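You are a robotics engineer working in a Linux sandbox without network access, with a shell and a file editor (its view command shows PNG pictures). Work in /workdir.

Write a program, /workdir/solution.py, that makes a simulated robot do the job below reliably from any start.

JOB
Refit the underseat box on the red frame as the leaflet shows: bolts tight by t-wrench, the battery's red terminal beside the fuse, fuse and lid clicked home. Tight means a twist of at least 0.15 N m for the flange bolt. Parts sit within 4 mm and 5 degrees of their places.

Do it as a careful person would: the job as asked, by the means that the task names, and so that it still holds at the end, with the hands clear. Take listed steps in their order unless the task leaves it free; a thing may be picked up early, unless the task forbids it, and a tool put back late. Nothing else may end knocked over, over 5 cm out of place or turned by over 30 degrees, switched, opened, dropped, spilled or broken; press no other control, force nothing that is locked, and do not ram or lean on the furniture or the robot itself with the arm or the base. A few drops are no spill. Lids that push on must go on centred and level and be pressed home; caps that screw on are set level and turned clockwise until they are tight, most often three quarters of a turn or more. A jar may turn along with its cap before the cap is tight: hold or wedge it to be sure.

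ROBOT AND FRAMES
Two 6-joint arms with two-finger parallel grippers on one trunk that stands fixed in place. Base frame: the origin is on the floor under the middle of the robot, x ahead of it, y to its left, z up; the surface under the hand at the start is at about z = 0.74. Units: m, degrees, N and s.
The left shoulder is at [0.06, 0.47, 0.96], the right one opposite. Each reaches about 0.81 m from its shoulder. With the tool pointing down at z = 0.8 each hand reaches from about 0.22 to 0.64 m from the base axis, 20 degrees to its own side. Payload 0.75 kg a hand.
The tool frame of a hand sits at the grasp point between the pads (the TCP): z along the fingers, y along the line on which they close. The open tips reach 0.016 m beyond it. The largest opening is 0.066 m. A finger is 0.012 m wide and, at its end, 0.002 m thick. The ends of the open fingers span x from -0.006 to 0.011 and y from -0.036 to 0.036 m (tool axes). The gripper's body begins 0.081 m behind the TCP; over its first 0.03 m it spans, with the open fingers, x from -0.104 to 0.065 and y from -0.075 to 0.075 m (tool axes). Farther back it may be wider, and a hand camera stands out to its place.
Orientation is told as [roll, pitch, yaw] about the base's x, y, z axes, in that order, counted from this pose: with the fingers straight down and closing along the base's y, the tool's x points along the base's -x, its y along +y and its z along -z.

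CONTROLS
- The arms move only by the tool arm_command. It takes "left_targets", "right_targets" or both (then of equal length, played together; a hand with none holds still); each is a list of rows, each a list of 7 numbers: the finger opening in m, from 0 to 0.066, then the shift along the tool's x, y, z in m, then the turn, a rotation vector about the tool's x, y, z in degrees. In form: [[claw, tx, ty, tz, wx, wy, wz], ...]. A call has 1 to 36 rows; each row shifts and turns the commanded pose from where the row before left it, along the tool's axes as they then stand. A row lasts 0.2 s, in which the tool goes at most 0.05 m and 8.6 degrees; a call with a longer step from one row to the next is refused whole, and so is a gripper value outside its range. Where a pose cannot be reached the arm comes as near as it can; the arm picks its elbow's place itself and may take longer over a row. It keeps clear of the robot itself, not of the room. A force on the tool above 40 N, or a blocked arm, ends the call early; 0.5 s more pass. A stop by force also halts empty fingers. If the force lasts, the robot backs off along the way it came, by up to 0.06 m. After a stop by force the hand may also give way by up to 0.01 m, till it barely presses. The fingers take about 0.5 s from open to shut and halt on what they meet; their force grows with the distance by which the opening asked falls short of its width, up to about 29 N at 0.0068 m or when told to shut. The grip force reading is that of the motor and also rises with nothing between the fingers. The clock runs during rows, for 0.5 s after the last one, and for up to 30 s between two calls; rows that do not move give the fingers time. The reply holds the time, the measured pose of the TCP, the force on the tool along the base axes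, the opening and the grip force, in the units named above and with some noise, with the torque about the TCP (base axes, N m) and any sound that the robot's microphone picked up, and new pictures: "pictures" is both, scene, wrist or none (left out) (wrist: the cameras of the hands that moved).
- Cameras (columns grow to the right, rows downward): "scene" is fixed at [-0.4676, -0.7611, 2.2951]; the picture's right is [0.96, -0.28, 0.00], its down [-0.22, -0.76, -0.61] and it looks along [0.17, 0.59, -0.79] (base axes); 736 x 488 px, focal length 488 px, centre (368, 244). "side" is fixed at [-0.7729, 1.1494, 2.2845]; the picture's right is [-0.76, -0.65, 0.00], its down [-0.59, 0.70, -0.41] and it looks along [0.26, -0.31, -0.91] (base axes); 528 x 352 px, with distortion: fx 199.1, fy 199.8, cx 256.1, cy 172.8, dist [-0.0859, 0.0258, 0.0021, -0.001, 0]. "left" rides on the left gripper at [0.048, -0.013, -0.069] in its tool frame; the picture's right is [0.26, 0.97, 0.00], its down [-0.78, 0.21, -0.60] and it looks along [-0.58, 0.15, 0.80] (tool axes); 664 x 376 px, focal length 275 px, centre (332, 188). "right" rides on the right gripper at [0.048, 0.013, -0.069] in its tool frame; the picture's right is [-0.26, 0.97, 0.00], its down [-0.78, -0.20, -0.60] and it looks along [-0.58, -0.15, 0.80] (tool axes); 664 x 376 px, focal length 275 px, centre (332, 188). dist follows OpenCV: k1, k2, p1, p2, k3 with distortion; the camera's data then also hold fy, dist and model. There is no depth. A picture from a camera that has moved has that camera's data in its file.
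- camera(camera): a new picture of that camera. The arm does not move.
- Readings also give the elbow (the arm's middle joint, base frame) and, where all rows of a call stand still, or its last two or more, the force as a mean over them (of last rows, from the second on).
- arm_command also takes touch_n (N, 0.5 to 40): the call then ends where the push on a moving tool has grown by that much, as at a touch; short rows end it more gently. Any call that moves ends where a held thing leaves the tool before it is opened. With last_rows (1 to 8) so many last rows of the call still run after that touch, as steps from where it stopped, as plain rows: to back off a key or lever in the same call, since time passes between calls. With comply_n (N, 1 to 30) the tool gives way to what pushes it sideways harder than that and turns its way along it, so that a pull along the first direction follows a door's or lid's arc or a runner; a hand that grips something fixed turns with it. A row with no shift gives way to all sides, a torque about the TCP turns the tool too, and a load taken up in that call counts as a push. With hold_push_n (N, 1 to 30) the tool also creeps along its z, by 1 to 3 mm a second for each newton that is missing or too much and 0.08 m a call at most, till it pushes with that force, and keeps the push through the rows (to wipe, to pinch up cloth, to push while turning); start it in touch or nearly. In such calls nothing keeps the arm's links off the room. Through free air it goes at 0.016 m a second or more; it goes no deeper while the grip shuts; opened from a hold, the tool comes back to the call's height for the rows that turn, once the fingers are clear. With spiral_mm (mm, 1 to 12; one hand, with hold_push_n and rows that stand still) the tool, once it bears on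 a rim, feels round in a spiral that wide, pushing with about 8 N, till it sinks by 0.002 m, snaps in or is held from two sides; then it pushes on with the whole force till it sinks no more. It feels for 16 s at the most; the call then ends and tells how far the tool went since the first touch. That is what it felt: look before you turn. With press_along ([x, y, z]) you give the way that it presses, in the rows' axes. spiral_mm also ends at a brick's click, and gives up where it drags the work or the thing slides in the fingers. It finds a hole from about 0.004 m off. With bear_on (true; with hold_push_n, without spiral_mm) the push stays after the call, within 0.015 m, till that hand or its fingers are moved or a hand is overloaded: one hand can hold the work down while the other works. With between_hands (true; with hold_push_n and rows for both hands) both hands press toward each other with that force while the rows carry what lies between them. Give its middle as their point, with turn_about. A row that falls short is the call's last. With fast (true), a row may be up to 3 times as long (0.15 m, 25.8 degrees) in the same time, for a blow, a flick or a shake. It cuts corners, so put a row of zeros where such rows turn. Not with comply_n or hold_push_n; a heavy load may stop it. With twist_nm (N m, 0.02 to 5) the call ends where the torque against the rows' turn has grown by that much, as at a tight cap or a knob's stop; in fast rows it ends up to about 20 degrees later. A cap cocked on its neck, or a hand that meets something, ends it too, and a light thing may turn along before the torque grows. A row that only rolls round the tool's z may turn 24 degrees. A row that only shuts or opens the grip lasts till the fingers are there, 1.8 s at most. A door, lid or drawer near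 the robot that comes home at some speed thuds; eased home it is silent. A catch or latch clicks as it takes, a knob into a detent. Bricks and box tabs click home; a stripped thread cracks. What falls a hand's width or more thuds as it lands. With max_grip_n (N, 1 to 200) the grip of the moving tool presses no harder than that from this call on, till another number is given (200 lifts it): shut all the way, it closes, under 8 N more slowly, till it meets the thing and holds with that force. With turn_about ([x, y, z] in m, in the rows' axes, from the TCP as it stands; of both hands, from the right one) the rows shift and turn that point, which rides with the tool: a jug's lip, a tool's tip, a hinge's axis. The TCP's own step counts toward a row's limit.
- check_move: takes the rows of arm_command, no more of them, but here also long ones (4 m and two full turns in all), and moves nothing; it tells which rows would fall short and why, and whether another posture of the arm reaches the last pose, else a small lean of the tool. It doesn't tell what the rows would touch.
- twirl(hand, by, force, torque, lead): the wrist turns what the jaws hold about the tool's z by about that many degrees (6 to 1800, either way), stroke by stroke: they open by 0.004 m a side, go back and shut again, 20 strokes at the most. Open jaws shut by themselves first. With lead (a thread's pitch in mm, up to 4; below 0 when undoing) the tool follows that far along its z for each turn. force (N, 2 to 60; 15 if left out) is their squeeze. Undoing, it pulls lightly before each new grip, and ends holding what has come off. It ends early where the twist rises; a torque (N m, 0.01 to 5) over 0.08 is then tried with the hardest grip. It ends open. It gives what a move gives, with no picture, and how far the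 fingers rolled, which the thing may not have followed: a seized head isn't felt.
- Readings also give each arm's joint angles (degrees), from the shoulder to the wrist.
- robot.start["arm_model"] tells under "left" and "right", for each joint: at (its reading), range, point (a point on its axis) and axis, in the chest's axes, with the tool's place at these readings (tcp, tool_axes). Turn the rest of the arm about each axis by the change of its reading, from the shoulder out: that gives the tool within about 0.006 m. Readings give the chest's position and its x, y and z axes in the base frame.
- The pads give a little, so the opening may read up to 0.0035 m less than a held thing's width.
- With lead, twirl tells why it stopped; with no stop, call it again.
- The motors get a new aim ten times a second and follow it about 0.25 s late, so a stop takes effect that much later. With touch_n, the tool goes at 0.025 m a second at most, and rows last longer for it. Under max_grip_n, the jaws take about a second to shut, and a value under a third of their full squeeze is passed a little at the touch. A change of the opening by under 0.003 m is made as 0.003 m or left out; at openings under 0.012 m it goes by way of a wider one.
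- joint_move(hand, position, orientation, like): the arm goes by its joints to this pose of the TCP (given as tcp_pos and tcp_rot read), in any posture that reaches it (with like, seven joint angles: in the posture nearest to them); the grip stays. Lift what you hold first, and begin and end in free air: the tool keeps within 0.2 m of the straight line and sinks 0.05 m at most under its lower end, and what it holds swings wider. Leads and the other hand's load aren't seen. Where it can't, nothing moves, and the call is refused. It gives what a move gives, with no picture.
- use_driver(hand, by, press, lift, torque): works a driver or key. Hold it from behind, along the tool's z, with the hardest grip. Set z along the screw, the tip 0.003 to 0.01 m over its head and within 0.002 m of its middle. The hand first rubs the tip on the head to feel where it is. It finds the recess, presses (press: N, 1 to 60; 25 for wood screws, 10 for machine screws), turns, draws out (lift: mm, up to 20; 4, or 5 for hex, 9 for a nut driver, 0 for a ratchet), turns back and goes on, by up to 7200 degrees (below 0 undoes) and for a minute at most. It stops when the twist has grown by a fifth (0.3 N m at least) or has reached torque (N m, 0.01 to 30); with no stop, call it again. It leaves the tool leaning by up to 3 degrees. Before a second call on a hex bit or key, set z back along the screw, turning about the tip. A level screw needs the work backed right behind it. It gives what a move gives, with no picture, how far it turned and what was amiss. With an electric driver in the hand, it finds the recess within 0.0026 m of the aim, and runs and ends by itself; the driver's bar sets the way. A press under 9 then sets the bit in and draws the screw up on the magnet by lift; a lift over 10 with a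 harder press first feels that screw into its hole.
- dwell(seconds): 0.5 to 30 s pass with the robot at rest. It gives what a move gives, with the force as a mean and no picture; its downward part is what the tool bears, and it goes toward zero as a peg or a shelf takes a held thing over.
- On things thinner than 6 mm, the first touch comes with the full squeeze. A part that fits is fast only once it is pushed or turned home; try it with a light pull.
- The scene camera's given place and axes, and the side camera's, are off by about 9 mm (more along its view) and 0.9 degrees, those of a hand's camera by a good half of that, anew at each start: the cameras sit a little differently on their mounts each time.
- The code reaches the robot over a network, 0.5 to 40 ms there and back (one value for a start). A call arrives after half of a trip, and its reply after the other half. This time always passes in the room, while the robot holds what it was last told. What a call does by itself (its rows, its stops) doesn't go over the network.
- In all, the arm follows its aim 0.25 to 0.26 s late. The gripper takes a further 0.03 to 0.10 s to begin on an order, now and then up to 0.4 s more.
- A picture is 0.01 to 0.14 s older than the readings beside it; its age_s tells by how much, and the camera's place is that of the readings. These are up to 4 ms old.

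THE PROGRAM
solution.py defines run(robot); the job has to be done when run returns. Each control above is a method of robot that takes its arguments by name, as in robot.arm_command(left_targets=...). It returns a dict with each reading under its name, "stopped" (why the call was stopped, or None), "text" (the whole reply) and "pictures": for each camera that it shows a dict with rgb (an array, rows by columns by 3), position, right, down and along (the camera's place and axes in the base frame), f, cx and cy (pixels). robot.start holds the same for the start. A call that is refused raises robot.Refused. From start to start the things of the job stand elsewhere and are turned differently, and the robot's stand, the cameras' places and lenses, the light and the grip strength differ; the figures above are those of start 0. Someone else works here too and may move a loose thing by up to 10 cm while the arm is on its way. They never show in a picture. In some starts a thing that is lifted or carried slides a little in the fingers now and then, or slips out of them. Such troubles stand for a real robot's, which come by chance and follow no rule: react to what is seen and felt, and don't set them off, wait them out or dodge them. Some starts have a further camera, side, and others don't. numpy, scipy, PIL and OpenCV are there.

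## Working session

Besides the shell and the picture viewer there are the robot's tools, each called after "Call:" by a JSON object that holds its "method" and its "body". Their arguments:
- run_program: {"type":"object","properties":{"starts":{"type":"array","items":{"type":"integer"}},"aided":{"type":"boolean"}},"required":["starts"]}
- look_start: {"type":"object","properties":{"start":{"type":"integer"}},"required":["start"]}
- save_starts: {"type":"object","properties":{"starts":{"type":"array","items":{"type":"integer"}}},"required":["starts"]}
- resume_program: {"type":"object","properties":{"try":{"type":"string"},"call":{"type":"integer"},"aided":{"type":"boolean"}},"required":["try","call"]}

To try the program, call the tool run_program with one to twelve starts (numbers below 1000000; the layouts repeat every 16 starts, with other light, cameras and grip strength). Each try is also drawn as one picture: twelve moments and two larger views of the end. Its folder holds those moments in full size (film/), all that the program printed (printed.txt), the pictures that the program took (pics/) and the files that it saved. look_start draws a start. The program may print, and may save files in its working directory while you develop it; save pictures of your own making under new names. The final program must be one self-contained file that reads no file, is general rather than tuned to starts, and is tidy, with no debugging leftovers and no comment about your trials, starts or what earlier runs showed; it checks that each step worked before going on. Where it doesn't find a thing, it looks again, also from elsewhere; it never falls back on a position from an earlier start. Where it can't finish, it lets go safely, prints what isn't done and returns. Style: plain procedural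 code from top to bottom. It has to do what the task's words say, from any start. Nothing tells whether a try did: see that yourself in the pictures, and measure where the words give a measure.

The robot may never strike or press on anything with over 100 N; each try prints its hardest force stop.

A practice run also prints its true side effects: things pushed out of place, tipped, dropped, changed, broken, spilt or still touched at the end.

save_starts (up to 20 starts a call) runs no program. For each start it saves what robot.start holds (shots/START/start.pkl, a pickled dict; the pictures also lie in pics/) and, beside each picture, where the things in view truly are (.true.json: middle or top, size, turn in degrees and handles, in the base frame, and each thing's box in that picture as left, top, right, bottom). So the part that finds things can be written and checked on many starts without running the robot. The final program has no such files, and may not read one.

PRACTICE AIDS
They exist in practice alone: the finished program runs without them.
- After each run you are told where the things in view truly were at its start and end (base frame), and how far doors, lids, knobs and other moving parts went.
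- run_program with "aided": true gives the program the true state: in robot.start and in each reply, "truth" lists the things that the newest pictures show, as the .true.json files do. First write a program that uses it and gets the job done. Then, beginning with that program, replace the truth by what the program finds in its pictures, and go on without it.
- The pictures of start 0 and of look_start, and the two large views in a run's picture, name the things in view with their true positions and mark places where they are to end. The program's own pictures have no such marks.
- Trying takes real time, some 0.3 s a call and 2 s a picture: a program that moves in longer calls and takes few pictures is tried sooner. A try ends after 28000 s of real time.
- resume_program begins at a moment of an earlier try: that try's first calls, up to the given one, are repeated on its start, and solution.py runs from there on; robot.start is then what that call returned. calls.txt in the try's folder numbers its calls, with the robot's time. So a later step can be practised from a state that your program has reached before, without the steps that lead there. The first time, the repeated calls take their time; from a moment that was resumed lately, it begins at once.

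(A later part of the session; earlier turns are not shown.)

Call:
{"method": "run_program", "body": {"starts": [3,7,8,9,12,14,15,11], "aided": true}}

```text
start 3: the program ran to its end; ended at 3208 s after 1652 calls; force stops 0; side effects: none; picture: runs/061_start3/film.png
truly, at the start (base frame, m): underseat box middle [0.541, -0.334, 0.795], turned 166.0 degrees; slim battery middle [0.627, 0.317, 0.787], turned -84.0 degrees; flange bolt middle [0.454, 0.346, 0.747], turned -49.0 degrees; fuse block middle [0.497, 0.318, 0.748], turned 175.0 degrees; battery lid middle [0.575, 0.446, 0.749], turned -97.0 degrees; short t-wrench middle [0.395, 0.54, 0.83], turned 0.0 degrees
truly, at the end (base frame, m): underseat box middle [0.495, 0.051, 0.809], turned -90.0 degrees; slim battery middle [0.496, 0.162, 0.805], turned -90.0 degrees; flange bolt middle [0.445, 0.232, 0.863], turned -142.0 degrees; flange bolt middle [0.41, -0.132, 0.863], turned 34.0 degrees; battery lid middle [0.495, 0.158, 0.864], turned -91.0 degrees; lid middle [0.243, -0.661, 1.121], turned 177.0 degrees; spray can middle [0.243, -0.661, 1.037], turned 177.0 degrees; coolant bottle middle [0.382, -0.657, 1.059], turned 176.0 degrees; short t-wrench middle [0.394, 0.54, 0.83], turned -84.0 degrees; motor oil bottle middle [0.094, -0.655, 1.059], turned -180.0 degrees; motor oil bottle middle [-0.044, -0.655, 1.059], turned 177.0 degrees
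Done.
RESULT t 3208.0 cpu 229 calls 1652 pics 446 troubles []

start 7: the program ran to its end; ended at 2948 s after 1457 calls; force stops 0; side effects: none; picture: runs/061_start7/film.png
truly, at the start (base frame, m): underseat box middle [0.606, -0.415, 0.795], turned -7.0 degrees; slim battery middle [0.605, 0.231, 0.787], turned -91.0 degrees; flange bolt middle [0.369, 0.386, 0.755], turned 167.0 degrees; flange bolt middle [0.322, 0.339, 0.747], turned 51.0 degrees; flange bolt middle [0.431, 0.241, 0.747], turned 139.0 degrees; flange bolt middle [0.523, 0.297, 0.747], turned 129.0 degrees; fuse block middle [0.424, 0.314, 0.753], turned 0.0 degrees; battery lid middle [0.617, 0.357, 0.749], turned -1.0 degrees; short t-wrench middle [0.395, 0.44, 0.83], turned 0.0 degrees
truly, at the end (base frame, m): underseat box middle [0.496, -0.05, 0.809], turned -90.0 degrees; slim battery middle [0.496, 0.061, 0.805], turned -90.0 degrees; flange bolt middle [0.445, 0.132, 0.863], turned 107.0 degrees; flange bolt middle [0.41, -0.232, 0.863], turned 18.0 degrees; fuse block middle [0.444, 0.021, 0.833], turned 90.0 degrees; battery lid middle [0.496, 0.057, 0.864], turned -91.0 degrees; short t-wrench middle [0.395, 0.44, 0.83], turned 63.0 degrees; lid middle [0.243, -0.761, 1.121], turned 177.0 degrees; spray can middle [0.243, -0.761, 1.037], turned 177.0 degrees; coolant bottle middle [0.382, -0.757, 1.059], turned 176.0 degrees; lid middle [0.382, -0.757, 1.163], turned 176.0 degrees; motor oil bottle middle [0.094, -0.755, 1.059], turned -180.0 degrees; lid middle [0.094, -0.755, 1.163], turned -180.0 degrees
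Done.
RESULT t 2947.5 cpu 245 calls 1457 pics 400 troubles ['a straight move is out of reach of the right arm']

start 8: the program ran to its end; ended at 1031 s after 488 calls; force stops 3, the hardest at 47 N; side effects: none; picture: runs/061_start8/film.png
truly, at the start (base frame, m): underseat box middle [0.5, -0.385, 0.795], turned -77.0 degrees; slim battery middle [0.521, 0.267, 0.787], turned -153.0 degrees; flange bolt middle [0.414, 0.345, 0.747], turned 56.0 degrees; fuse block middle [0.419, 0.27, 0.748], turned 106.0 degrees; battery lid middle [0.546, 0.447, 0.749], turned 146.0 degrees; short t-wrench middle [0.345, 0.49, 0.83], turned 0.0 degrees
truly, at the end (base frame, m): underseat box middle [0.445, 0.0, 0.809], turned -90.0 degrees; slim battery middle [0.521, 0.267, 0.787], turned -153.0 degrees; flange bolt middle [0.321, 0.404, 0.755], turned -114.0 degrees; flange bolt middle [0.36, -0.182, 0.869], turned -133.0 degrees; fuse block middle [0.419, 0.27, 0.748], turned 106.0 degrees; battery lid middle [0.546, 0.447, 0.749], turned 146.0 degrees; short t-wrench middle [0.345, 0.49, 0.83], turned 0.0 degrees; coolant bottle middle [0.332, -0.707, 1.059], turned 176.0 degrees; lid middle [0.332, -0.707, 1.163], turned 176.0 degrees; lid middle [0.193, -0.711, 1.121], turned 177.0 degrees; spray can middle [0.193, -0.711, 1.037], turned 177.0 degrees; motor oil bottle middle [0.044, -0.705, 1.059], turned -180.0 degrees; lid middle [0.044, -0.705, 1.163], turned -180.0 degrees
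Not done: starting bolt 4, tightening bolt 1, tightening bolt 2, tightening bolt 3, tightening bolt 4, the wrench back in its stand, the battery, the fuse, the lid
RESULT t 1031.2 cpu 168 calls 488 pics 169 troubles ['the left arm was stopped in row 5 (left hand): the force on the tool p', 'the left arm was stopped in row 5 (left hand): the force on the tool p', 'the left arm was stopped in row 5 (left hand): the force on the tool p']

start 9: the program ran to its end; ended at 1161 s after 560 calls; force stops 0; side effects: none; picture: runs/061_start9/film.png
truly, at the start (base frame, m): underseat box middle [0.579, -0.433, 0.795], turned -178.0 degrees; slim battery middle [0.536, 0.149, 0.787], turned -97.0 degrees; flange bolt middle [0.321, 0.325, 0.75], turned 29.0 degrees; flange bolt middle [0.331, 0.22, 0.746], turned -38.0 degrees; flange bolt middle [0.418, 0.211, 0.747], turned 86.0 degrees; flange bolt middle [0.309, 0.125, 0.747], turned -130.0 degrees; fuse block middle [0.465, 0.394, 0.748], turned 80.0 degrees; battery lid middle [0.445, 0.286, 0.749], turned -90.0 degrees; short t-wrench middle [0.295, 0.39, 0.83], turned 0.0 degrees; leaflet middle [0.713, 0.119, 0.873], turned -90.0 degrees
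truly, at the end (base frame, m): underseat box middle [0.395, -0.1, 0.809], turned -90.0 degrees; slim battery middle [0.536, 0.149, 0.787], turned -97.0 degrees; flange bolt middle [0.345, 0.082, 0.869], turned -40.0 degrees; flange bolt middle [0.418, 0.211, 0.747], turned 86.0 degrees; fuse block middle [0.465, 0.394, 0.748], turned 80.0 degrees; battery lid middle [0.445, 0.286, 0.749], turned -90.0 degrees; short t-wrench middle [0.295, 0.39, 0.83], turned 0.0 degrees; coolant bottle middle [0.282, -0.807, 1.059], turned 176.0 degrees; lid middle [0.282, -0.807, 1.163], turned 176.0 degrees; lid middle [0.143, -0.811, 1.121], turned 177.0 degrees; spray can middle [0.143, -0.811, 1.037], turned 177.0 degrees
Not done: starting bolt 3, starting bolt 4, tightening bolt 1, tightening bolt 2, tightening bolt 3, tightening bolt 4, the wrench back in its stand, the battery, the fuse, the lid
RESULT t 1161.3 cpu 209 calls 560 pics 197 troubles ['the left arm was stopped in row 21 (left hand): the held thing left th', 'the left arm was stopped in row 6 (left hand): the held thing left the', 'no hand can bring the bolt 3 to its place', 'no hand can bring the bolt 3 to its place', 'no hand can bring the bolt 3 to its place']

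start 12: the program ran to its end; ended at 2858 s after 1366 calls; force stops 0; side effects: none; picture: runs/061_start12/film.png
truly, at the start (base frame, m): underseat box middle [0.598, -0.349, 0.795], turned 161.0 degrees; slim battery middle [0.55, 0.326, 0.787], turned -111.0 degrees; flange bolt middle [0.457, 0.403, 0.755], turned 93.0 degrees; flange bolt middle [0.363, 0.358, 0.747], turned 162.0 degrees; flange bolt middle [0.394, 0.39, 0.747], turned -129.0 degrees; flange bolt middle [0.356, 0.312, 0.747], turned -118.0 degrees; fuse block middle [0.693, 0.316, 0.748], turned -48.0 degrees; battery lid middle [0.586, 0.446, 0.749], turned -92.0 degrees; short t-wrench middle [0.445, 0.54, 0.83], turned 0.0 degrees
truly, at the end (base frame, m): underseat box middle [0.545, 0.051, 0.809], turned -90.0 degrees; slim battery middle [0.545, 0.163, 0.805], turned -90.0 degrees; flange bolt middle [0.46, -0.132, 0.863], turned 89.0 degrees; battery lid middle [0.545, 0.158, 0.864], turned -90.0 degrees; lid middle [0.293, -0.661, 1.121], turned 177.0 degrees; spray can middle [0.293, -0.661, 1.037], turned 177.0 degrees; motor oil bottle middle [0.144, -0.655, 1.059], turned -180.0 degrees; lid middle [0.144, -0.655, 1.163], turned -180.0 degrees; coolant bottle middle [0.433, -0.656, 1.059], turned 176.0 degrees; lid middle [0.433, -0.656, 1.163], turned 176.0 degrees; short t-wrench middle [0.444, 0.539, 0.83], turned 93.0 degrees; motor oil bottle middle [0.006, -0.655, 1.059], turned 177.0 degrees; lid middle [0.006, -0.655, 1.163], turned 177.0 degrees
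Done.
RESULT t 2857.9 cpu 214 calls 1366 pics 365 troubles []

start 14: the program ran to its end; ended at 2581 s after 1255 calls; force stops 0; side effects: none; picture: runs/061_start14/film.png
truly, at the start (base frame, m): underseat box middle [0.531, -0.471, 0.795], turned -7.0 degrees; slim battery middle [0.639, 0.103, 0.787], turned 13.0 degrees; flange bolt middle [0.432, 0.277, 0.747], turned 115.0 degrees; flange bolt middle [0.438, 0.132, 0.746], turned 65.0 degrees; flange bolt middle [0.517, 0.166, 0.747], turned 52.0 degrees; flange bolt middle [0.389, 0.081, 0.747], turned 78.0 degrees; fuse block middle [0.318, 0.099, 0.748], turned 106.0 degrees; battery lid middle [0.61, 0.293, 0.749], turned 139.0 degrees; short t-wrench middle [0.395, 0.34, 0.83], turned 0.0 degrees
truly, at the end (base frame, m): underseat box middle [0.496, -0.15, 0.809], turned -90.0 degrees; slim battery middle [0.639, 0.103, 0.787], turned 13.0 degrees; flange bolt middle [0.545, 0.032, 0.863], turned 47.0 degrees; flange bolt middle [0.58, -0.332, 0.863], turned 124.0 degrees; flange bolt middle [0.41, -0.332, 0.863], turned 59.0 degrees; battery lid middle [0.61, 0.293, 0.749], turned 139.0 degrees; short t-wrench middle [0.394, 0.339, 0.83], turned 111.0 degrees; lid middle [0.243, -0.861, 1.121], turned 177.0 degrees; spray can middle [0.243, -0.861, 1.037], turned 177.0 degrees; coolant bottle middle [0.383, -0.856, 1.059], turned 176.0 degrees
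Not done: the battery, the fuse, the lid
RESULT t 2581.5 cpu 199 calls 1255 pics 344 troubles ['no hand can bring the battery to its place', 'no hand can bring the battery to its place', 'no hand can bring the battery to its place']

start 15: the program ran to its end; ended at 3086 s after 1455 calls; force stops 0; side effects: none; picture: runs/061_start15/film.png
truly, at the start (base frame, m): underseat box middle [0.527, -0.423, 0.795], turned 178.0 degrees; slim battery middle [0.595, 0.213, 0.787], turned 94.0 degrees; flange bolt middle [0.327, 0.301, 0.747], turned 118.0 degrees; flange bolt middle [0.456, 0.285, 0.746], turned -167.0 degrees; flange bolt middle [0.442, 0.234, 0.747], turned 55.0 degrees; flange bolt middle [0.489, 0.187, 0.747], turned 36.0 degrees; fuse block middle [0.285, 0.104, 0.748], turned 148.0 degrees; battery lid middle [0.605, 0.358, 0.749], turned -81.0 degrees; short t-wrench middle [0.395, 0.44, 0.83], turned 0.0 degrees
truly, at the end (base frame, m): underseat box middle [0.495, -0.05, 0.809], turned -90.0 degrees; flange bolt middle [0.41, -0.232, 0.863], turned 72.0 degrees; battery lid middle [0.496, 0.058, 0.864], turned -90.0 degrees; short t-wrench middle [0.395, 0.44, 0.83], turned 54.0 degrees; spray can middle [0.243, -0.761, 1.037], turned 177.0 degrees; coolant bottle middle [0.382, -0.757, 1.059], turned 176.0 degrees; lid middle [0.382, -0.757, 1.163], turned 176.0 degrees; motor oil bottle middle [0.094, -0.755, 1.059], turned -180.0 degrees; lid middle [0.094, -0.755, 1.163], turned -180.0 degrees
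Done.
RESULT t 3085.7 cpu 229 calls 1455 pics 384 troubles []

start 11: the program ran to its end; ended at 3167 s after 1512 calls; force stops 0; side effects: none; picture: runs/061_start11/film.png
truly, at the start (base frame, m): underseat box middle [0.428, -0.434, 0.795], turned 88.0 degrees; slim battery middle [0.635, 0.206, 0.787], turned 61.0 degrees; flange bolt middle [0.427, 0.347, 0.746], turned -48.0 degrees; flange bolt middle [0.36, 0.284, 0.755], turned -17.0 degrees; flange bolt middle [0.461, 0.221, 0.747], turned -127.0 degrees; flange bolt middle [0.46, 0.188, 0.747], turned 104.0 degrees; fuse block middle [0.307, 0.36, 0.748], turned -142.0 degrees; battery lid middle [0.583, 0.337, 0.749], turned -90.0 degrees; short t-wrench middle [0.395, 0.44, 0.83], turned 0.0 degrees
truly, at the end (base frame, m): underseat box middle [0.495, -0.05, 0.809], turned -90.0 degrees; slim battery middle [0.495, 0.062, 0.805], turned -90.0 degrees; flange bolt middle [0.41, -0.232, 0.863], turned 2.0 degrees; fuse block middle [0.443, 0.021, 0.833], turned 90.0 degrees; battery lid middle [0.495, 0.057, 0.864], turned -90.0 degrees; short t-wrench middle [0.395, 0.439, 0.83], turned -90.0 degrees; lid middle [0.243, -0.761, 1.121], turned 177.0 degrees; spray can middle [0.243, -0.761, 1.037], turned 177.0 degrees; coolant bottle middle [0.383, -0.756, 1.059], turned 176.0 degrees; lid middle [0.383, -0.756, 1.163], turned 176.0 degrees; motor oil bottle middle [0.094, -0.755, 1.059], turned -180.0 degrees; lid middle [0.094, -0.755, 1.163], turned -180.0 degrees; motor oil bottle middle [-0.044, -0.755, 1.059], turned 177.0 degrees; lid middle [-0.044, -0.755, 1.163], turned 177.0 degrees
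Done.
RESULT t 3167.1 cpu 256 calls 1512 pics 393 troubles []
```

```bash
cd /workdir; grep -n -v "settle" runs/061_start8/debug.txt | tail -60
```

```text
58:   hold bolt 1 [-0.1 -0.4 -0.3] tilt 2.0 az 93.8 yaw 0.0 0.37 0.0126 tilt 105 | TRUE off [1.4 0.5 0.6] yaw -64 tilt 106
59:   hold bolt 1 [ 0.4  0.3 -0.7] tilt 3.0 az -128.9 yaw -0.1 0.45 0.0126 tilt 3 | TRUE off [ 2.9  0.3 -1.3] yaw -120 tilt 3
61:   enter 0 0 0 [ 0.5 -0.2 -0.7] tilt 0.4 az 170.7 yaw -0.1 | TRUE off [ 2.4  0.9 -1.5] yaw -120 tilt 0
62:   turned [ 0.4 -0.4 -0.9] tilt 0.5 az 123.4 yaw -10.1 | TRUE off [ 2.2  0.3 -1.6] yaw -159 tilt 0
63:   started [-0.2 -0.5  1. ] tilt 2.3 az 123.5 yaw 21.8 0.38 | TRUE off [1.8 0.3 0.2] yaw -159 tilt 0
64:== step 4 starting bolt 2 call 280 t 588.1 cpu 107 pics 105 10:15:09
65:   ring [-1.8  0.7  0.2] 0.49
66:   see bolt 2 [276.  284.9 746.7] tilt 105.7 az -91.6 yaw 24.1 0.61 | TRUE off [ 2.   0.4 -0.1] yaw 26 tilt 106
67:   see battery [523.1 267.6 740.4] tilt 0.1 az 126.6 yaw -152.7 0.46 | TRUE off [ 2.1  0.6 -3.3] yaw -153 tilt 0
68:   pre bolt 2 left [275.7 274.  755.5] tilt 129.3 az 88.4 yaw -91.6 [0.2 0.7 0.1] 0.37 | TRUE off [ 2.2  1.1 -0. ] yaw 26 tilt 106
71:   hold bolt 2 [-0.2 -0.  -0.8] tilt 4.1 az 167.4 yaw 0.1 0.41 0.0126 tilt 102 | TRUE off [ 1.4  2.5 -0.5] yaw 19 tilt 104
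72:   hold bolt 2 [ 0.1 -0.2 -0.3] tilt 0.7 az 80.1 yaw -0.0 0.48 0.0126 tilt 0 | TRUE off [ 2.3 -0.7 -1.4] yaw -52 tilt 3
74:   enter 0 0 0 [ 0.9  0.3 -0.9] tilt 0.1 az -158.9 yaw 0.1 | TRUE off [ 1.9 -0.3 -2.1] yaw -53 tilt 0
75:   turned [ 0.1 -0.6 -0.9] tilt 0.1 az 105.0 yaw -129.8 | TRUE off [ 1.6  0.  -2. ] yaw -93 tilt 0
76:   started [0.4 0.1 0.5] tilt 3.5 az -49.1 yaw 24.6 0.35 | TRUE off [ 1.9  0.7 -0.6] yaw -93 tilt 0
77:== step 5 starting bolt 3 call 319 t 667.4 cpu 118 pics 119 10:16:09
78:   ring [ 0.7 -1.6 -1.1] 0.51
79:   see bolt 3 [416.4 345.  747.3] tilt 103.7 az -9.4 yaw 102.8 0.58 | TRUE off [1.9 0.1 0.4] yaw 56 tilt 106
80:   see battery [523.5 266.9 740.1] tilt 0.4 az 129.5 yaw -152.7 0.54 | TRUE off [ 2.3  0.1 -3.5] yaw -153 tilt 0
81:   see lid [548.  447.4 740.1] tilt 0.1 az -108.0 yaw 146.3 0.47 | TRUE off [2.  0.3 0.1] yaw 146 tilt 0
82:   pre bolt 3 left [421.9 344.1 758.5] tilt 177.7 az -9.4 yaw 170.6 [ 0.1  0.3 -0.1] 0.28 | TRUE off [2.  0.3 0.3] yaw 56 tilt 106
85:   put down bolt 3 [252.5  -4.7 747.8] tilt 106.0 az 180.0 yaw -0.0
86:   see bolt 3 [257.8  -4.3 746. ] tilt 66.9 az -166.2 yaw -125.9 0.5 | TRUE off [ 1.3  0.8 -0.2] yaw -45 tilt 64
87:   pre bolt 3 right [251.7  -5.8 759.3] tilt 178.1 az 13.8 yaw 13.8 [-0.5  0.1  0. ] 0.23 | TRUE off [ 0.8  0.9 -0.2] yaw -45 tilt 64
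90:   put down bolt 3 [ 535.1 -303.7  747.8] tilt 106.0 az -100.0 yaw 80.0
91:   see bolt 3 [ 532.5 -303.4  746.6] tilt 103.3 az -102.4 yaw 8.5 0.59 | TRUE off [ 0.6  0.1 -0.3] yaw -36 tilt 106
92:   pre bolt 3 right [ 530.6 -312.3  756.7] tilt 139.7 az 77.6 yaw -102.4 [-0.4 -1.6 -0.2] 0.35 | TRUE off [ 0.3 -1.5 -0.5] yaw -36 tilt 106
95:   hold bolt 3 [-0.4 -0.  -0.6] tilt 1.9 az -112.8 yaw -0.0 0.41 0.0126 tilt 103 | TRUE off [ 1.  -1.2 -0.9] yaw -31 tilt 104
96:   hold bolt 3 [ 0.2  0.1 -0.7] tilt 2.1 az 154.6 yaw 0.0 0.45 0.0126 tilt 2 | TRUE off [ 0.7  0.7 -0.3] yaw -94 tilt 3
98:   enter 0 0 0 [ 0.1 -0.2  0.1] tilt 0.2 az 59.9 yaw -0.0 | TRUE off [ 0.8  0.4 -0.6] yaw -94 tilt 0
99:   turned [ 0.9  0.9 -0.2] tilt 0.9 az -123.4 yaw 80.2 | TRUE off [ 1.6  1.1 -0.9] yaw -133 tilt 0
100:   started [0.6 0.5 0.2] tilt 1.6 az -174.7 yaw -15.0 0.37 | TRUE off [ 1.3  0.7 -0.4] yaw -133 tilt 0
101:== step 6 starting bolt 4 call 400 t 846.2 cpu 144 pics 139 10:18:04
102:   ring [ 1.2  0.3 -0.5] 0.5
103:   see bolt 4 [323.3 404.4 754.6] tilt 100.4 az -113.9 yaw 68.3 0.54 | TRUE off [ 2.5  0.9 -0.3] yaw -114 tilt 100
104:   see battery [523.9 267.5 740.2] tilt 0.5 az 153.6 yaw -152.8 0.44 | TRUE off [ 2.6  0.7 -3.4] yaw -153 tilt 0
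105:   see lid [548.5 447.2 740.2] tilt 0.1 az -132.4 yaw 146.6 0.45 | TRUE off [2.6 0.1 0.2] yaw 146 tilt 0
106:   pre bolt 4 left [322.  399.8 766.2] tilt 174.4 az -83.9 yaw 96.1 [-0.2 -0.1 -0. ] 0.3 | TRUE off [ 2.3  0.8 -0.3] yaw -114 tilt 100
108:   [427 arm_command] stopped in row 5 (left hand): the force on the tool passed its limit at 44 N (the readings are from after the stop); the commanded pose is now the measured one
109: ['traced', 'start_bolt', 'fetch', 'take', 'pinch', 'line', 'follow', 'send']
110:Trouble: the left arm was stopped in row 5 (left hand): the force on the tool passed its limit at 44 N (the readings are from after the stop); the commanded pose is now the measured one
111:   ring [ 1.1  0.2 -0.2] 0.5
112:   see bolt 4 [323.4 404.3 755.2] tilt 98.6 az -115.8 yaw 63.0 0.56 | TRUE off [2.6 0.7 0.2] yaw -114 tilt 100
113:   see battery [523.4 267.2 740.5] tilt 0.5 az 153.7 yaw -153.5 0.49 | TRUE off [ 2.1  0.4 -3.1] yaw -153 tilt 0
114:   see lid [547.9 447.4 740.3] tilt 0.1 az -143.1 yaw 146.2 0.47 | TRUE off [2.  0.3 0.3] yaw 146 tilt 0
115:   pre bolt 4 left [321.9 400.  766.9] tilt 172.6 az -85.8 yaw 94.2 [-0.1 -0.1 -0.1] 0.3 | TRUE off [2.5 0.6 0.2] yaw -114 tilt 100
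117:   [454 arm_command] stopped in row 5 (left hand): the force on the tool passed its limit at 47 N (the readings are from after the stop); the commanded pose is now the measured one
118: ['traced', 'start_bolt', 'fetch', 'take', 'pinch', 'line', 'follow', 'send']
119:Trouble: the left arm was stopped in row 5 (left hand): the force on the tool passed its limit at 47 N (the readings are from after the stop); the commanded pose is now the measured one
120:   ring [ 1.3  0.2 -0.6] 0.5
121:   see bolt 4 [323.1 404.5 754.7] tilt 98.0 az -113.7 yaw 60.6 0.48 | TRUE off [ 2.3  1.  -0.3] yaw -114 tilt 100
122:   see battery [523.3 266.8 739.7] tilt 0.4 az 156.9 yaw -153.1 0.5 | TRUE off [ 2.  -0.  -3.9] yaw -153 tilt 0
123:   see lid [547.5 447.6 740.1] tilt 0.2 az -146.5 yaw 146.3 0.45 | TRUE off [1.6 0.5 0.1] yaw 146 tilt 0
124:   pre bolt 4 left [321.8 400.3 766.4] tilt 172.0 az -83.7 yaw 96.3 [ 0.3 -0.3 -0. ] 0.29 | TRUE off [ 2.6  0.6 -0.3] yaw -114 tilt 100
126:   [482 arm_command] stopped in row 5 (left hand): the force on the tool passed its limit at 40 N (the readings are from after the stop); the commanded pose is now the measured one
127: ['traced', 'start_bolt', 'fetch', 'take', 'pinch', 'line', 'follow', 'send']
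128:Trouble: the left arm was stopped in row 5 (left hand): the force on the tool passed its limit at 40 N (the readings are from after the stop); the commanded pose is now the measured one
129:== step -1 end call 486 t 1028.5 cpu 168 pics 169 10:19:43
130:Not done: starting bolt 4, tightening bolt 1, tightening bolt 2, tightening bolt 3, tightening bolt 4, the wrench back in its stand, the battery, the fuse, the lid
131:RESULT t 1031.2 cpu 168 calls 488 pics 169 troubles ['the left arm was stopped in row 5 (left hand): the force on the tool p', 'the left arm was stopped in row 5 (left hand): the force on the tool p', 'the left arm was stopped in row 5 (left hand): the force on the tool p']
```

```bash
cd /workdir; grep -n -v "settle" runs/061_start9/debug.txt | tail -80; grep -n -v "settle" runs/061_start14/debug.txt | tail -30
```

```text
53:   pre bolt 1 left [324.7 319.2 764.6] tilt 147.6 az 132.6 yaw 128.2 [-0.2 -0.2 -0. ] 0.51 | TRUE off [-2.5  0.4 -0.6] yaw 29 tilt 175
56:   put down bolt 1 [546.5 416.3 747.8] tilt 106.0 az 80.0 yaw -100.0
57:   see bolt 1 [544.2 414.5 747.2] tilt 105.3 az 76.4 yaw -169.5 0.52 | TRUE off [-3.  -0.   0.3] yaw 166 tilt 106
58:   see battery [534.  148.9 740.3] tilt 0.1 az 79.0 yaw -96.7 0.5 | TRUE off [-2.  -0.1 -3.4] yaw -97 tilt 0
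59:   see lid [443.3 286.1 740.8] tilt 0.2 az -105.1 yaw -89.9 0.56 | TRUE off [-1.7  0.1  0.8] yaw -90 tilt 0
60:   pre bolt 1 left [546.7 425.  756. ] tilt 129.7 az -103.6 yaw 76.4 [ 0.8  2.1 -0.3] 0.31 | TRUE off [-2.2  2.1  0. ] yaw 166 tilt 106
63:   hold bolt 1 [ 0.8 -0.2 -0.5] tilt 2.8 az 125.6 yaw 0.1 0.36 0.0126 tilt 104 | TRUE off [-1.4  0.9 -0.1] yaw 166 tilt 106
64:   hold bolt 1 [ 0.  -0.1 -1.2] tilt 4.1 az -19.8 yaw 0.1 0.43 0.0126 tilt 4 | TRUE off [-2.6 -0.5  0.1] yaw 0 tilt 3
66:   enter 0 0 0 [ 0.1 -0.5 -0.6] tilt 0.1 az -161.4 yaw -0.1 | TRUE off [-2.2 -0.2 -1.1] yaw 0 tilt 0
67:   turned [-0.5 -0.1 -0.4] tilt 0.3 az 56.0 yaw -129.9 | TRUE off [-2.2 -0.2 -1. ] yaw -40 tilt 0
68:   started [-0.7  0.3  0.1] tilt 0.6 az -87.0 yaw 18.3 0.34 | TRUE off [-2.3  0.2 -0.5] yaw -40 tilt 0
69:== step 4 starting bolt 2 call 288 t 606.7 cpu 111 pics 105 10:15:25
70:   ring [-0.8  0.3  0.7] 0.5
71:   see bolt 2 [306.4 123.8 746.6] tilt 102.7 az 163.6 yaw -85.2 0.58 | TRUE off [-2.1 -1.4 -0.3] yaw -130 tilt 106
72:   see battery [533.9 148.5 740.6] tilt 0.1 az 84.0 yaw -97.1 0.45 | TRUE off [-2.1 -0.4 -3. ] yaw -97 tilt 0
73:   see lid [443.3 286.2 740.6] tilt 0.3 az -99.3 yaw -90.2 0.43 | TRUE off [-1.7  0.2  0.6] yaw -90 tilt 0
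74:   pre bolt 2 left [301.1 125.3 758. ] tilt 157.3 az -16.4 yaw 163.6 [ 0.4  0.7 -0.1] 0.24 | TRUE off [-1.7 -0.6 -0.4] yaw -130 tilt 106
77:   put down bolt 2 [546.5 416.3 747.8] tilt 106.0 az 80.0 yaw -100.0
78:   see bolt 2 [546.5 416.2 746.3] tilt 104.9 az 74.6 yaw -172.9 0.57 | TRUE off [-2.6  0.8 -0.5] yaw 137 tilt 106
79:   see lid [443.2 286.2 740.5] tilt 0.2 az -115.0 yaw -90.0 0.54 | TRUE off [-1.8  0.3  0.5] yaw -90 tilt 0
80:   pre bolt 2 left [549.4 426.7 755.2] tilt 130.1 az -105.4 yaw 74.6 [ 0.6  0.9 -0. ] 0.32 | TRUE off [-2.   1.7 -0.5] yaw 137 tilt 106
83:   hold bolt 2 [-0.5 -0.2 -0.8] tilt 4.3 az -167.1 yaw -0.1 0.38 0.0126 tilt 101 | TRUE off [-1.3  1.  -1. ] yaw 144 tilt 103
84:   [333 arm_command] heard: thud
85:   [333 arm_command] stopped in row 21 (left hand): the held thing left the tool; the commanded pose is now the measured one
86: ['traced', 'start_bolt', 'fetch', 'go_above', 'travel', 'follow', 'send']
87:Trouble: the left arm was stopped in row 21 (left hand): the held thing left the tool; the commanded pose is now the measured one
88:   ring [-0.6  0.8  0.8] 0.49
89:   speck bolt 2 [424. 214. 749.] [413.  202.3 746.8] tilt 106.0 az 18.0 yaw 133.5 0.0 | TRUE off [-5.4 -8.9 -0.1] yaw 86 tilt 106
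90:   speck bolt 2 [547. 187. 749.] [542.8 185.3 746.2] tilt 63.6 az -170.6 yaw -142.9 0.53 | TRUE off [-1.7  0.3  0. ] yaw 125 tilt 64
91:   see bolt 2 [543.1 185.7 746.5] tilt 66.0 az -171.7 yaw -139.3 0.51 | TRUE off [-1.5  0.7  0.3] yaw 125 tilt 64
92:   see battery [533.6 148.9 740.9] tilt 0.3 az 91.3 yaw -96.9 0.5 | TRUE off [-2.4  0.1 -2.8] yaw -97 tilt 0
93:   see lid [443.2 285.6 740.7] tilt 0.2 az -113.6 yaw -90.0 0.43 | TRUE off [-1.8 -0.4  0.7] yaw -90 tilt 0
94:   pre bolt 2 left [544.9 192.6 756.4] tilt 156.3 az -113.6 yaw -77.0 [ 0.5 -0.7 -0. ] 0.24 | TRUE off [-1.   0.   0.3] yaw 125 tilt 64
97:   put down bolt 2 [546.7 416.3 747.8] tilt 106.0 az 100.0 yaw -80.0
98:   see bolt 2 [545.2 416.5 747. ] tilt 104.5 az 103.2 yaw -145.0 0.57 | TRUE off [-2.7  0.   0.1] yaw -13 tilt 107
99:   see lid [443.3 286.1 740.5] tilt 0.2 az -112.4 yaw -90.2 0.43 | TRUE off [-1.7  0.2  0.5] yaw -90 tilt 0
100:   pre bolt 2 left [542.9 426.1 756.6] tilt 135.5 az -76.8 yaw 103.2 [-0.4  2.1 -0.1] 0.28 | TRUE off [-3.2  2.1 -0. ] yaw -13 tilt 107
103:   hold bolt 2 [ 0.1 -0.  -0.3] tilt 1.1 az 47.8 yaw -0.0 0.36 0.0126 tilt 105 | TRUE off [-2.5  1.9 -0.5] yaw -10 tilt 105
104:   [399 arm_command] stopped in row 6 (left hand): the held thing left the tool; the commanded pose is now the measured one
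105: ['traced', 'start_bolt', 'fetch', 'go_above', 'travel', 'follow', 'send']
106:Trouble: the left arm was stopped in row 6 (left hand): the held thing left the tool; the commanded pose is now the measured one
107:   ring [-0.4  0.8  0.3] 0.49
108:   speck bolt 2 [425. 214. 749.] [413.5 202.4 745.9] tilt 65.0 az 18.2 yaw 50.4 0.0 | TRUE off [-4.9 -8.7 -1.3] yaw 86 tilt 106
109:   speck bolt 2 [591. 365. 749.] [590.4 363.2 749. ] tilt 176.4 az -152.6 yaw -72.0 0.81 | TRUE off [-1.6  0.2  0.5] yaw 6 tilt 180
110:   see bolt 2 [590.1 363.3 748.1] tilt 178.1 az 31.1 yaw -55.3 0.78 | TRUE off [-1.9  0.3 -0.4] yaw 6 tilt 180
111:   see battery [533.2 150.  741. ] tilt 0.3 az 95.2 yaw -97.6 0.52 | TRUE off [-2.8  1.2 -2.7] yaw -97 tilt 0
112:   see lid [443.3 286.4 740.3] tilt 0.2 az -135.0 yaw -90.3 0.43 | TRUE off [-1.8  0.5  0.3] yaw -90 tilt 0
113:   pre bolt 2 left [582.8 358.9 753.4] tilt 148.1 az 31.1 yaw 31.1 [0.3 0.3 0. ] 0.47 | TRUE off [-1.6  0.6 -0.4] yaw 6 tilt 180
116:   put down bolt 2 [546.5 416.3 747.8] tilt 106.0 az 80.0 yaw -100.0
117:   see bolt 2 [546.7 416.1 746.8] tilt 106.3 az 82.5 yaw -162.8 0.54 | TRUE off [-2.4 -0.4 -0.1] yaw -162 tilt 107
118:   see battery [534.  148.9 740.9] tilt 0.3 az 88.7 yaw -97.1 0.5 | TRUE off [-2.   0.2 -2.7] yaw -97 tilt 0
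119:   see lid [443.  285.7 740.3] tilt 0.2 az -120.4 yaw -89.9 0.43 | TRUE off [-2.  -0.3  0.3] yaw -90 tilt 0
120:   pre bolt 2 left [548.  426.2 756. ] tilt 133.7 az -97.5 yaw 82.5 [ 0.7  1.1 -0.1] 0.31 | TRUE off [-1.7  0.7 -0.2] yaw -162 tilt 107
123:   hold bolt 2 [ 0.6 -0.3 -0.5] tilt 3.5 az 138.9 yaw 0.1 0.4 0.0126 tilt 104 | TRUE off [-2.1  0.6 -0.3] yaw -166 tilt 105
124:   hold bolt 2 [ 0.1  0.2 -0.1] tilt 3.0 az -120.0 yaw -0.1 0.46 0.0126 tilt 3 | TRUE off [-1.5  0.1  0.5] yaw -44 tilt 2
126:   enter 0 0 0 [0.5 0.2 1.6] tilt 0.4 az -125.0 yaw -0.1 | TRUE off [-1.1 -0.4  0.6] yaw -44 tilt 0
127:   turned [-0.6 -0.4  0.5] tilt 0.0 az -163.0 yaw -115.2 | TRUE off [-2.1 -0.4 -0.5] yaw -83 tilt 0
128:   started [-0.5 -0.   0.4] tilt 1.9 az -47.5 yaw 35.6 0.35 | TRUE off [-2.   0.  -0.7] yaw -83 tilt 0
129:== step 5 starting bolt 3 call 491 t 1009.7 cpu 179 pics 170 10:19:59
130:   ring [-1.3  0.   0.7] 0.52
131:   see bolt 3 [329.  219.6 745.9] tilt 64.7 az -160.9 yaw -118.6 0.53 | TRUE off [-1.5 -0.2 -0.3] yaw -38 tilt 65
132:   see battery [533.9 149.2 740.1] tilt 0.2 az 122.4 yaw -96.6 0.46 | TRUE off [-2.1  0.3 -3.6] yaw -97 tilt 0
133:   see lid [442.7 286.  740.2] tilt 0.2 az -139.0 yaw -90.2 0.43 | TRUE off [-2.3  0.1  0.2] yaw -90 tilt 0
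134: ['traced', 'start_bolt', 'fetch', 'plan']
135:Trouble: no hand can bring the bolt 3 to its place
136:   ring [-1.3  0.   0.8] 0.51
137:   see bolt 3 [328.7 220.1 745.5] tilt 63.2 az -158.8 yaw -122.8 0.53 | TRUE off [-1.9  0.3 -0.8] yaw -38 tilt 65
138:   see battery [534.1 148.6 740.7] tilt 0.2 az 99.3 yaw -96.7 0.45 | TRUE off [-1.9 -0.2 -3. ] yaw -97 tilt 0
139:   see lid [443.3 286.3 740.1] tilt 0.2 az -143.9 yaw -90.0 0.4 | TRUE off [-1.7  0.4  0.1] yaw -90 tilt 0
140: ['traced', 'start_bolt', 'fetch', 'plan']
141:Trouble: no hand can bring the bolt 3 to its place
142:   ring [-1.1  0.   0.6] 0.52
143:   see bolt 3 [328.8 220.5 746.2] tilt 61.0 az -156.6 yaw -121.6 0.53 | TRUE off [-1.8  0.7 -0.1] yaw -38 tilt 65
144:   see battery [533.7 148.7 740.1] tilt 0.2 az 120.4 yaw -96.7 0.47 | TRUE off [-2.4 -0.1 -3.6] yaw -97 tilt 0
145:   see lid [443.  285.8 740.4] tilt 0.2 az -120.3 yaw -90.2 0.44 | TRUE off [-2.  -0.1  0.4] yaw -90 tilt 0
146: ['traced', 'start_bolt', 'fetch', 'plan']
147:Trouble: no hand can bring the bolt 3 to its place
148:== step -1 end call 558 t 1159.5 cpu 209 pics 197 10:21:22
149:Not done: starting bolt 3, starting bolt 4, tightening bolt 1, tightening bolt 2, tightening bolt 3, tightening bolt 4, the wrench back in its stand, the battery, the fuse, the lid
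150:RESULT t 1161.3 cpu 209 calls 560 pics 197 troubles ['the left arm was stopped in row 21 (left hand): the held thing left th', 'the left arm was stopped in row 6 (left hand): the held thing left the', 'no hand can bring the bolt 3 to its place', 'no hand can bring the bolt 3 to its place', 'no hand can bring the bolt 3 to its place']
362:   wrench [ 581.7 -332.3  863.4] tilt 0.5 az -125.4 yaw 59.3 0.49 | TRUE off [ 1.2 -0.9 -2.6] yaw 60 tilt 0
363:   tight? 1 23
365:== step 11 the wrench back in its stand call 1162 t 2376.2 cpu 181 pics 312 10:29:39
366:   wrench [361.2   1.4 937.2] tilt 1.4 az -81.1 yaw 107.4 0.36 | TRUE off [ 2.5  0.4 -0.8] yaw 107 tilt 2
367:   wrench [362.1   0.5 940.5] tilt 3.5 az -70.2 yaw 107.3 0.37 | TRUE off [ 3.8 -3.2  2.4] yaw 107 tilt 2
369:   wrench [395.3 342.4 861.2] tilt 1.4 az 116.9 yaw 110.9 0.4 | TRUE off [2.4 0.2 0.2] yaw 111 tilt 2
370:   watch [-0.3  0.9 -0.4] 0.43 [np.float64(0.224)]
371:   wrench [396.5 339.2 820.1] tilt 0.2 az 77.1 yaw 111.2 0.41 | TRUE off [2.6 0.5 1.1] yaw 111 tilt 0
373:   enter 0 0 0 [ 0.2  1.2 40. ] tilt 0.3 az -85.3 yaw 0.1 | TRUE off [2.1 0.2 1.1] yaw 111 tilt 0
374:   in stand [0.1 1.1 1. ] tilt 0.2 az 26.2 yaw 0.3 | TRUE off [1.6 0.2 1.1] yaw 111 tilt 0
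375:   wrench [395.4 340.3 752.1] tilt 0.9 az -32.3 yaw 110.8 0.52 | TRUE off [2.5 0.6 4.1] yaw 111 tilt 0
376:== step 12 the battery call 1202 t 2455.3 cpu 185 pics 325 10:30:17
377:   box [ 496.2 -149.5  752.9] tilt 0.5 az -17.5 yaw -90.1 0.52 | TRUE off [0.6 0.4 1. ] yaw -90 tilt 0
378:   see battery [641.  103.1 739.2] tilt 0.2 az 111.5 yaw 12.7 0.5 | TRUE off [ 2.   0.2 -4.5] yaw 13 tilt 0
379:   see lid [611.8 293.2 740.4] tilt 0.3 az -54.5 yaw 139.4 0.42 | TRUE off [1.9 0.1 0.4] yaw 139 tilt 0
380: ['traced', 'fit_battery', 'fetch', 'plan']
381:Trouble: no hand can bring the battery to its place
382:   box [ 496.3 -149.   752.8] tilt 0.3 az -40.2 yaw -90.0 0.49 | TRUE off [0.6 0.8 1. ] yaw -90 tilt 0
383:   see battery [640.8 102.8 739.9] tilt 0.3 az 136.4 yaw 12.8 0.52 | TRUE off [ 1.6 -0.  -3.8] yaw 13 tilt 0
384:   see lid [611.7 293.4 740.5] tilt 0.3 az -67.9 yaw 138.8 0.44 | TRUE off [1.8 0.3 0.5] yaw 139 tilt 0
385: ['traced', 'fit_battery', 'fetch', 'plan']
386:Trouble: no hand can bring the battery to its place
387:   box [ 496.7 -149.3  752.1] tilt 0.4 az -51.1 yaw -89.9 0.52 | TRUE off [1.  0.4 0.3] yaw -90 tilt 0
388:   see battery [640.5 103.2 739.6] tilt 0.2 az 123.1 yaw 12.7 0.45 | TRUE off [ 1.4  0.3 -4. ] yaw 13 tilt 0
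389:   see lid [611.2 293.2 740.1] tilt 0.4 az -88.8 yaw 138.7 0.47 | TRUE off [1.3 0.1 0.1] yaw 139 tilt 0
390: ['traced', 'fit_battery', 'fetch', 'plan']
391:Trouble: no hand can bring the battery to its place
392:== step -1 end call 1253 t 2579.7 cpu 199 pics 344 10:31:11
393:Not done: the battery, the fuse, the lid
394:RESULT t 2581.5 cpu 199 calls 1255 pics 344 troubles ['no hand can bring the battery to its place', 'no hand can bring the battery to its place', 'no hand can bring the battery to its place']
```

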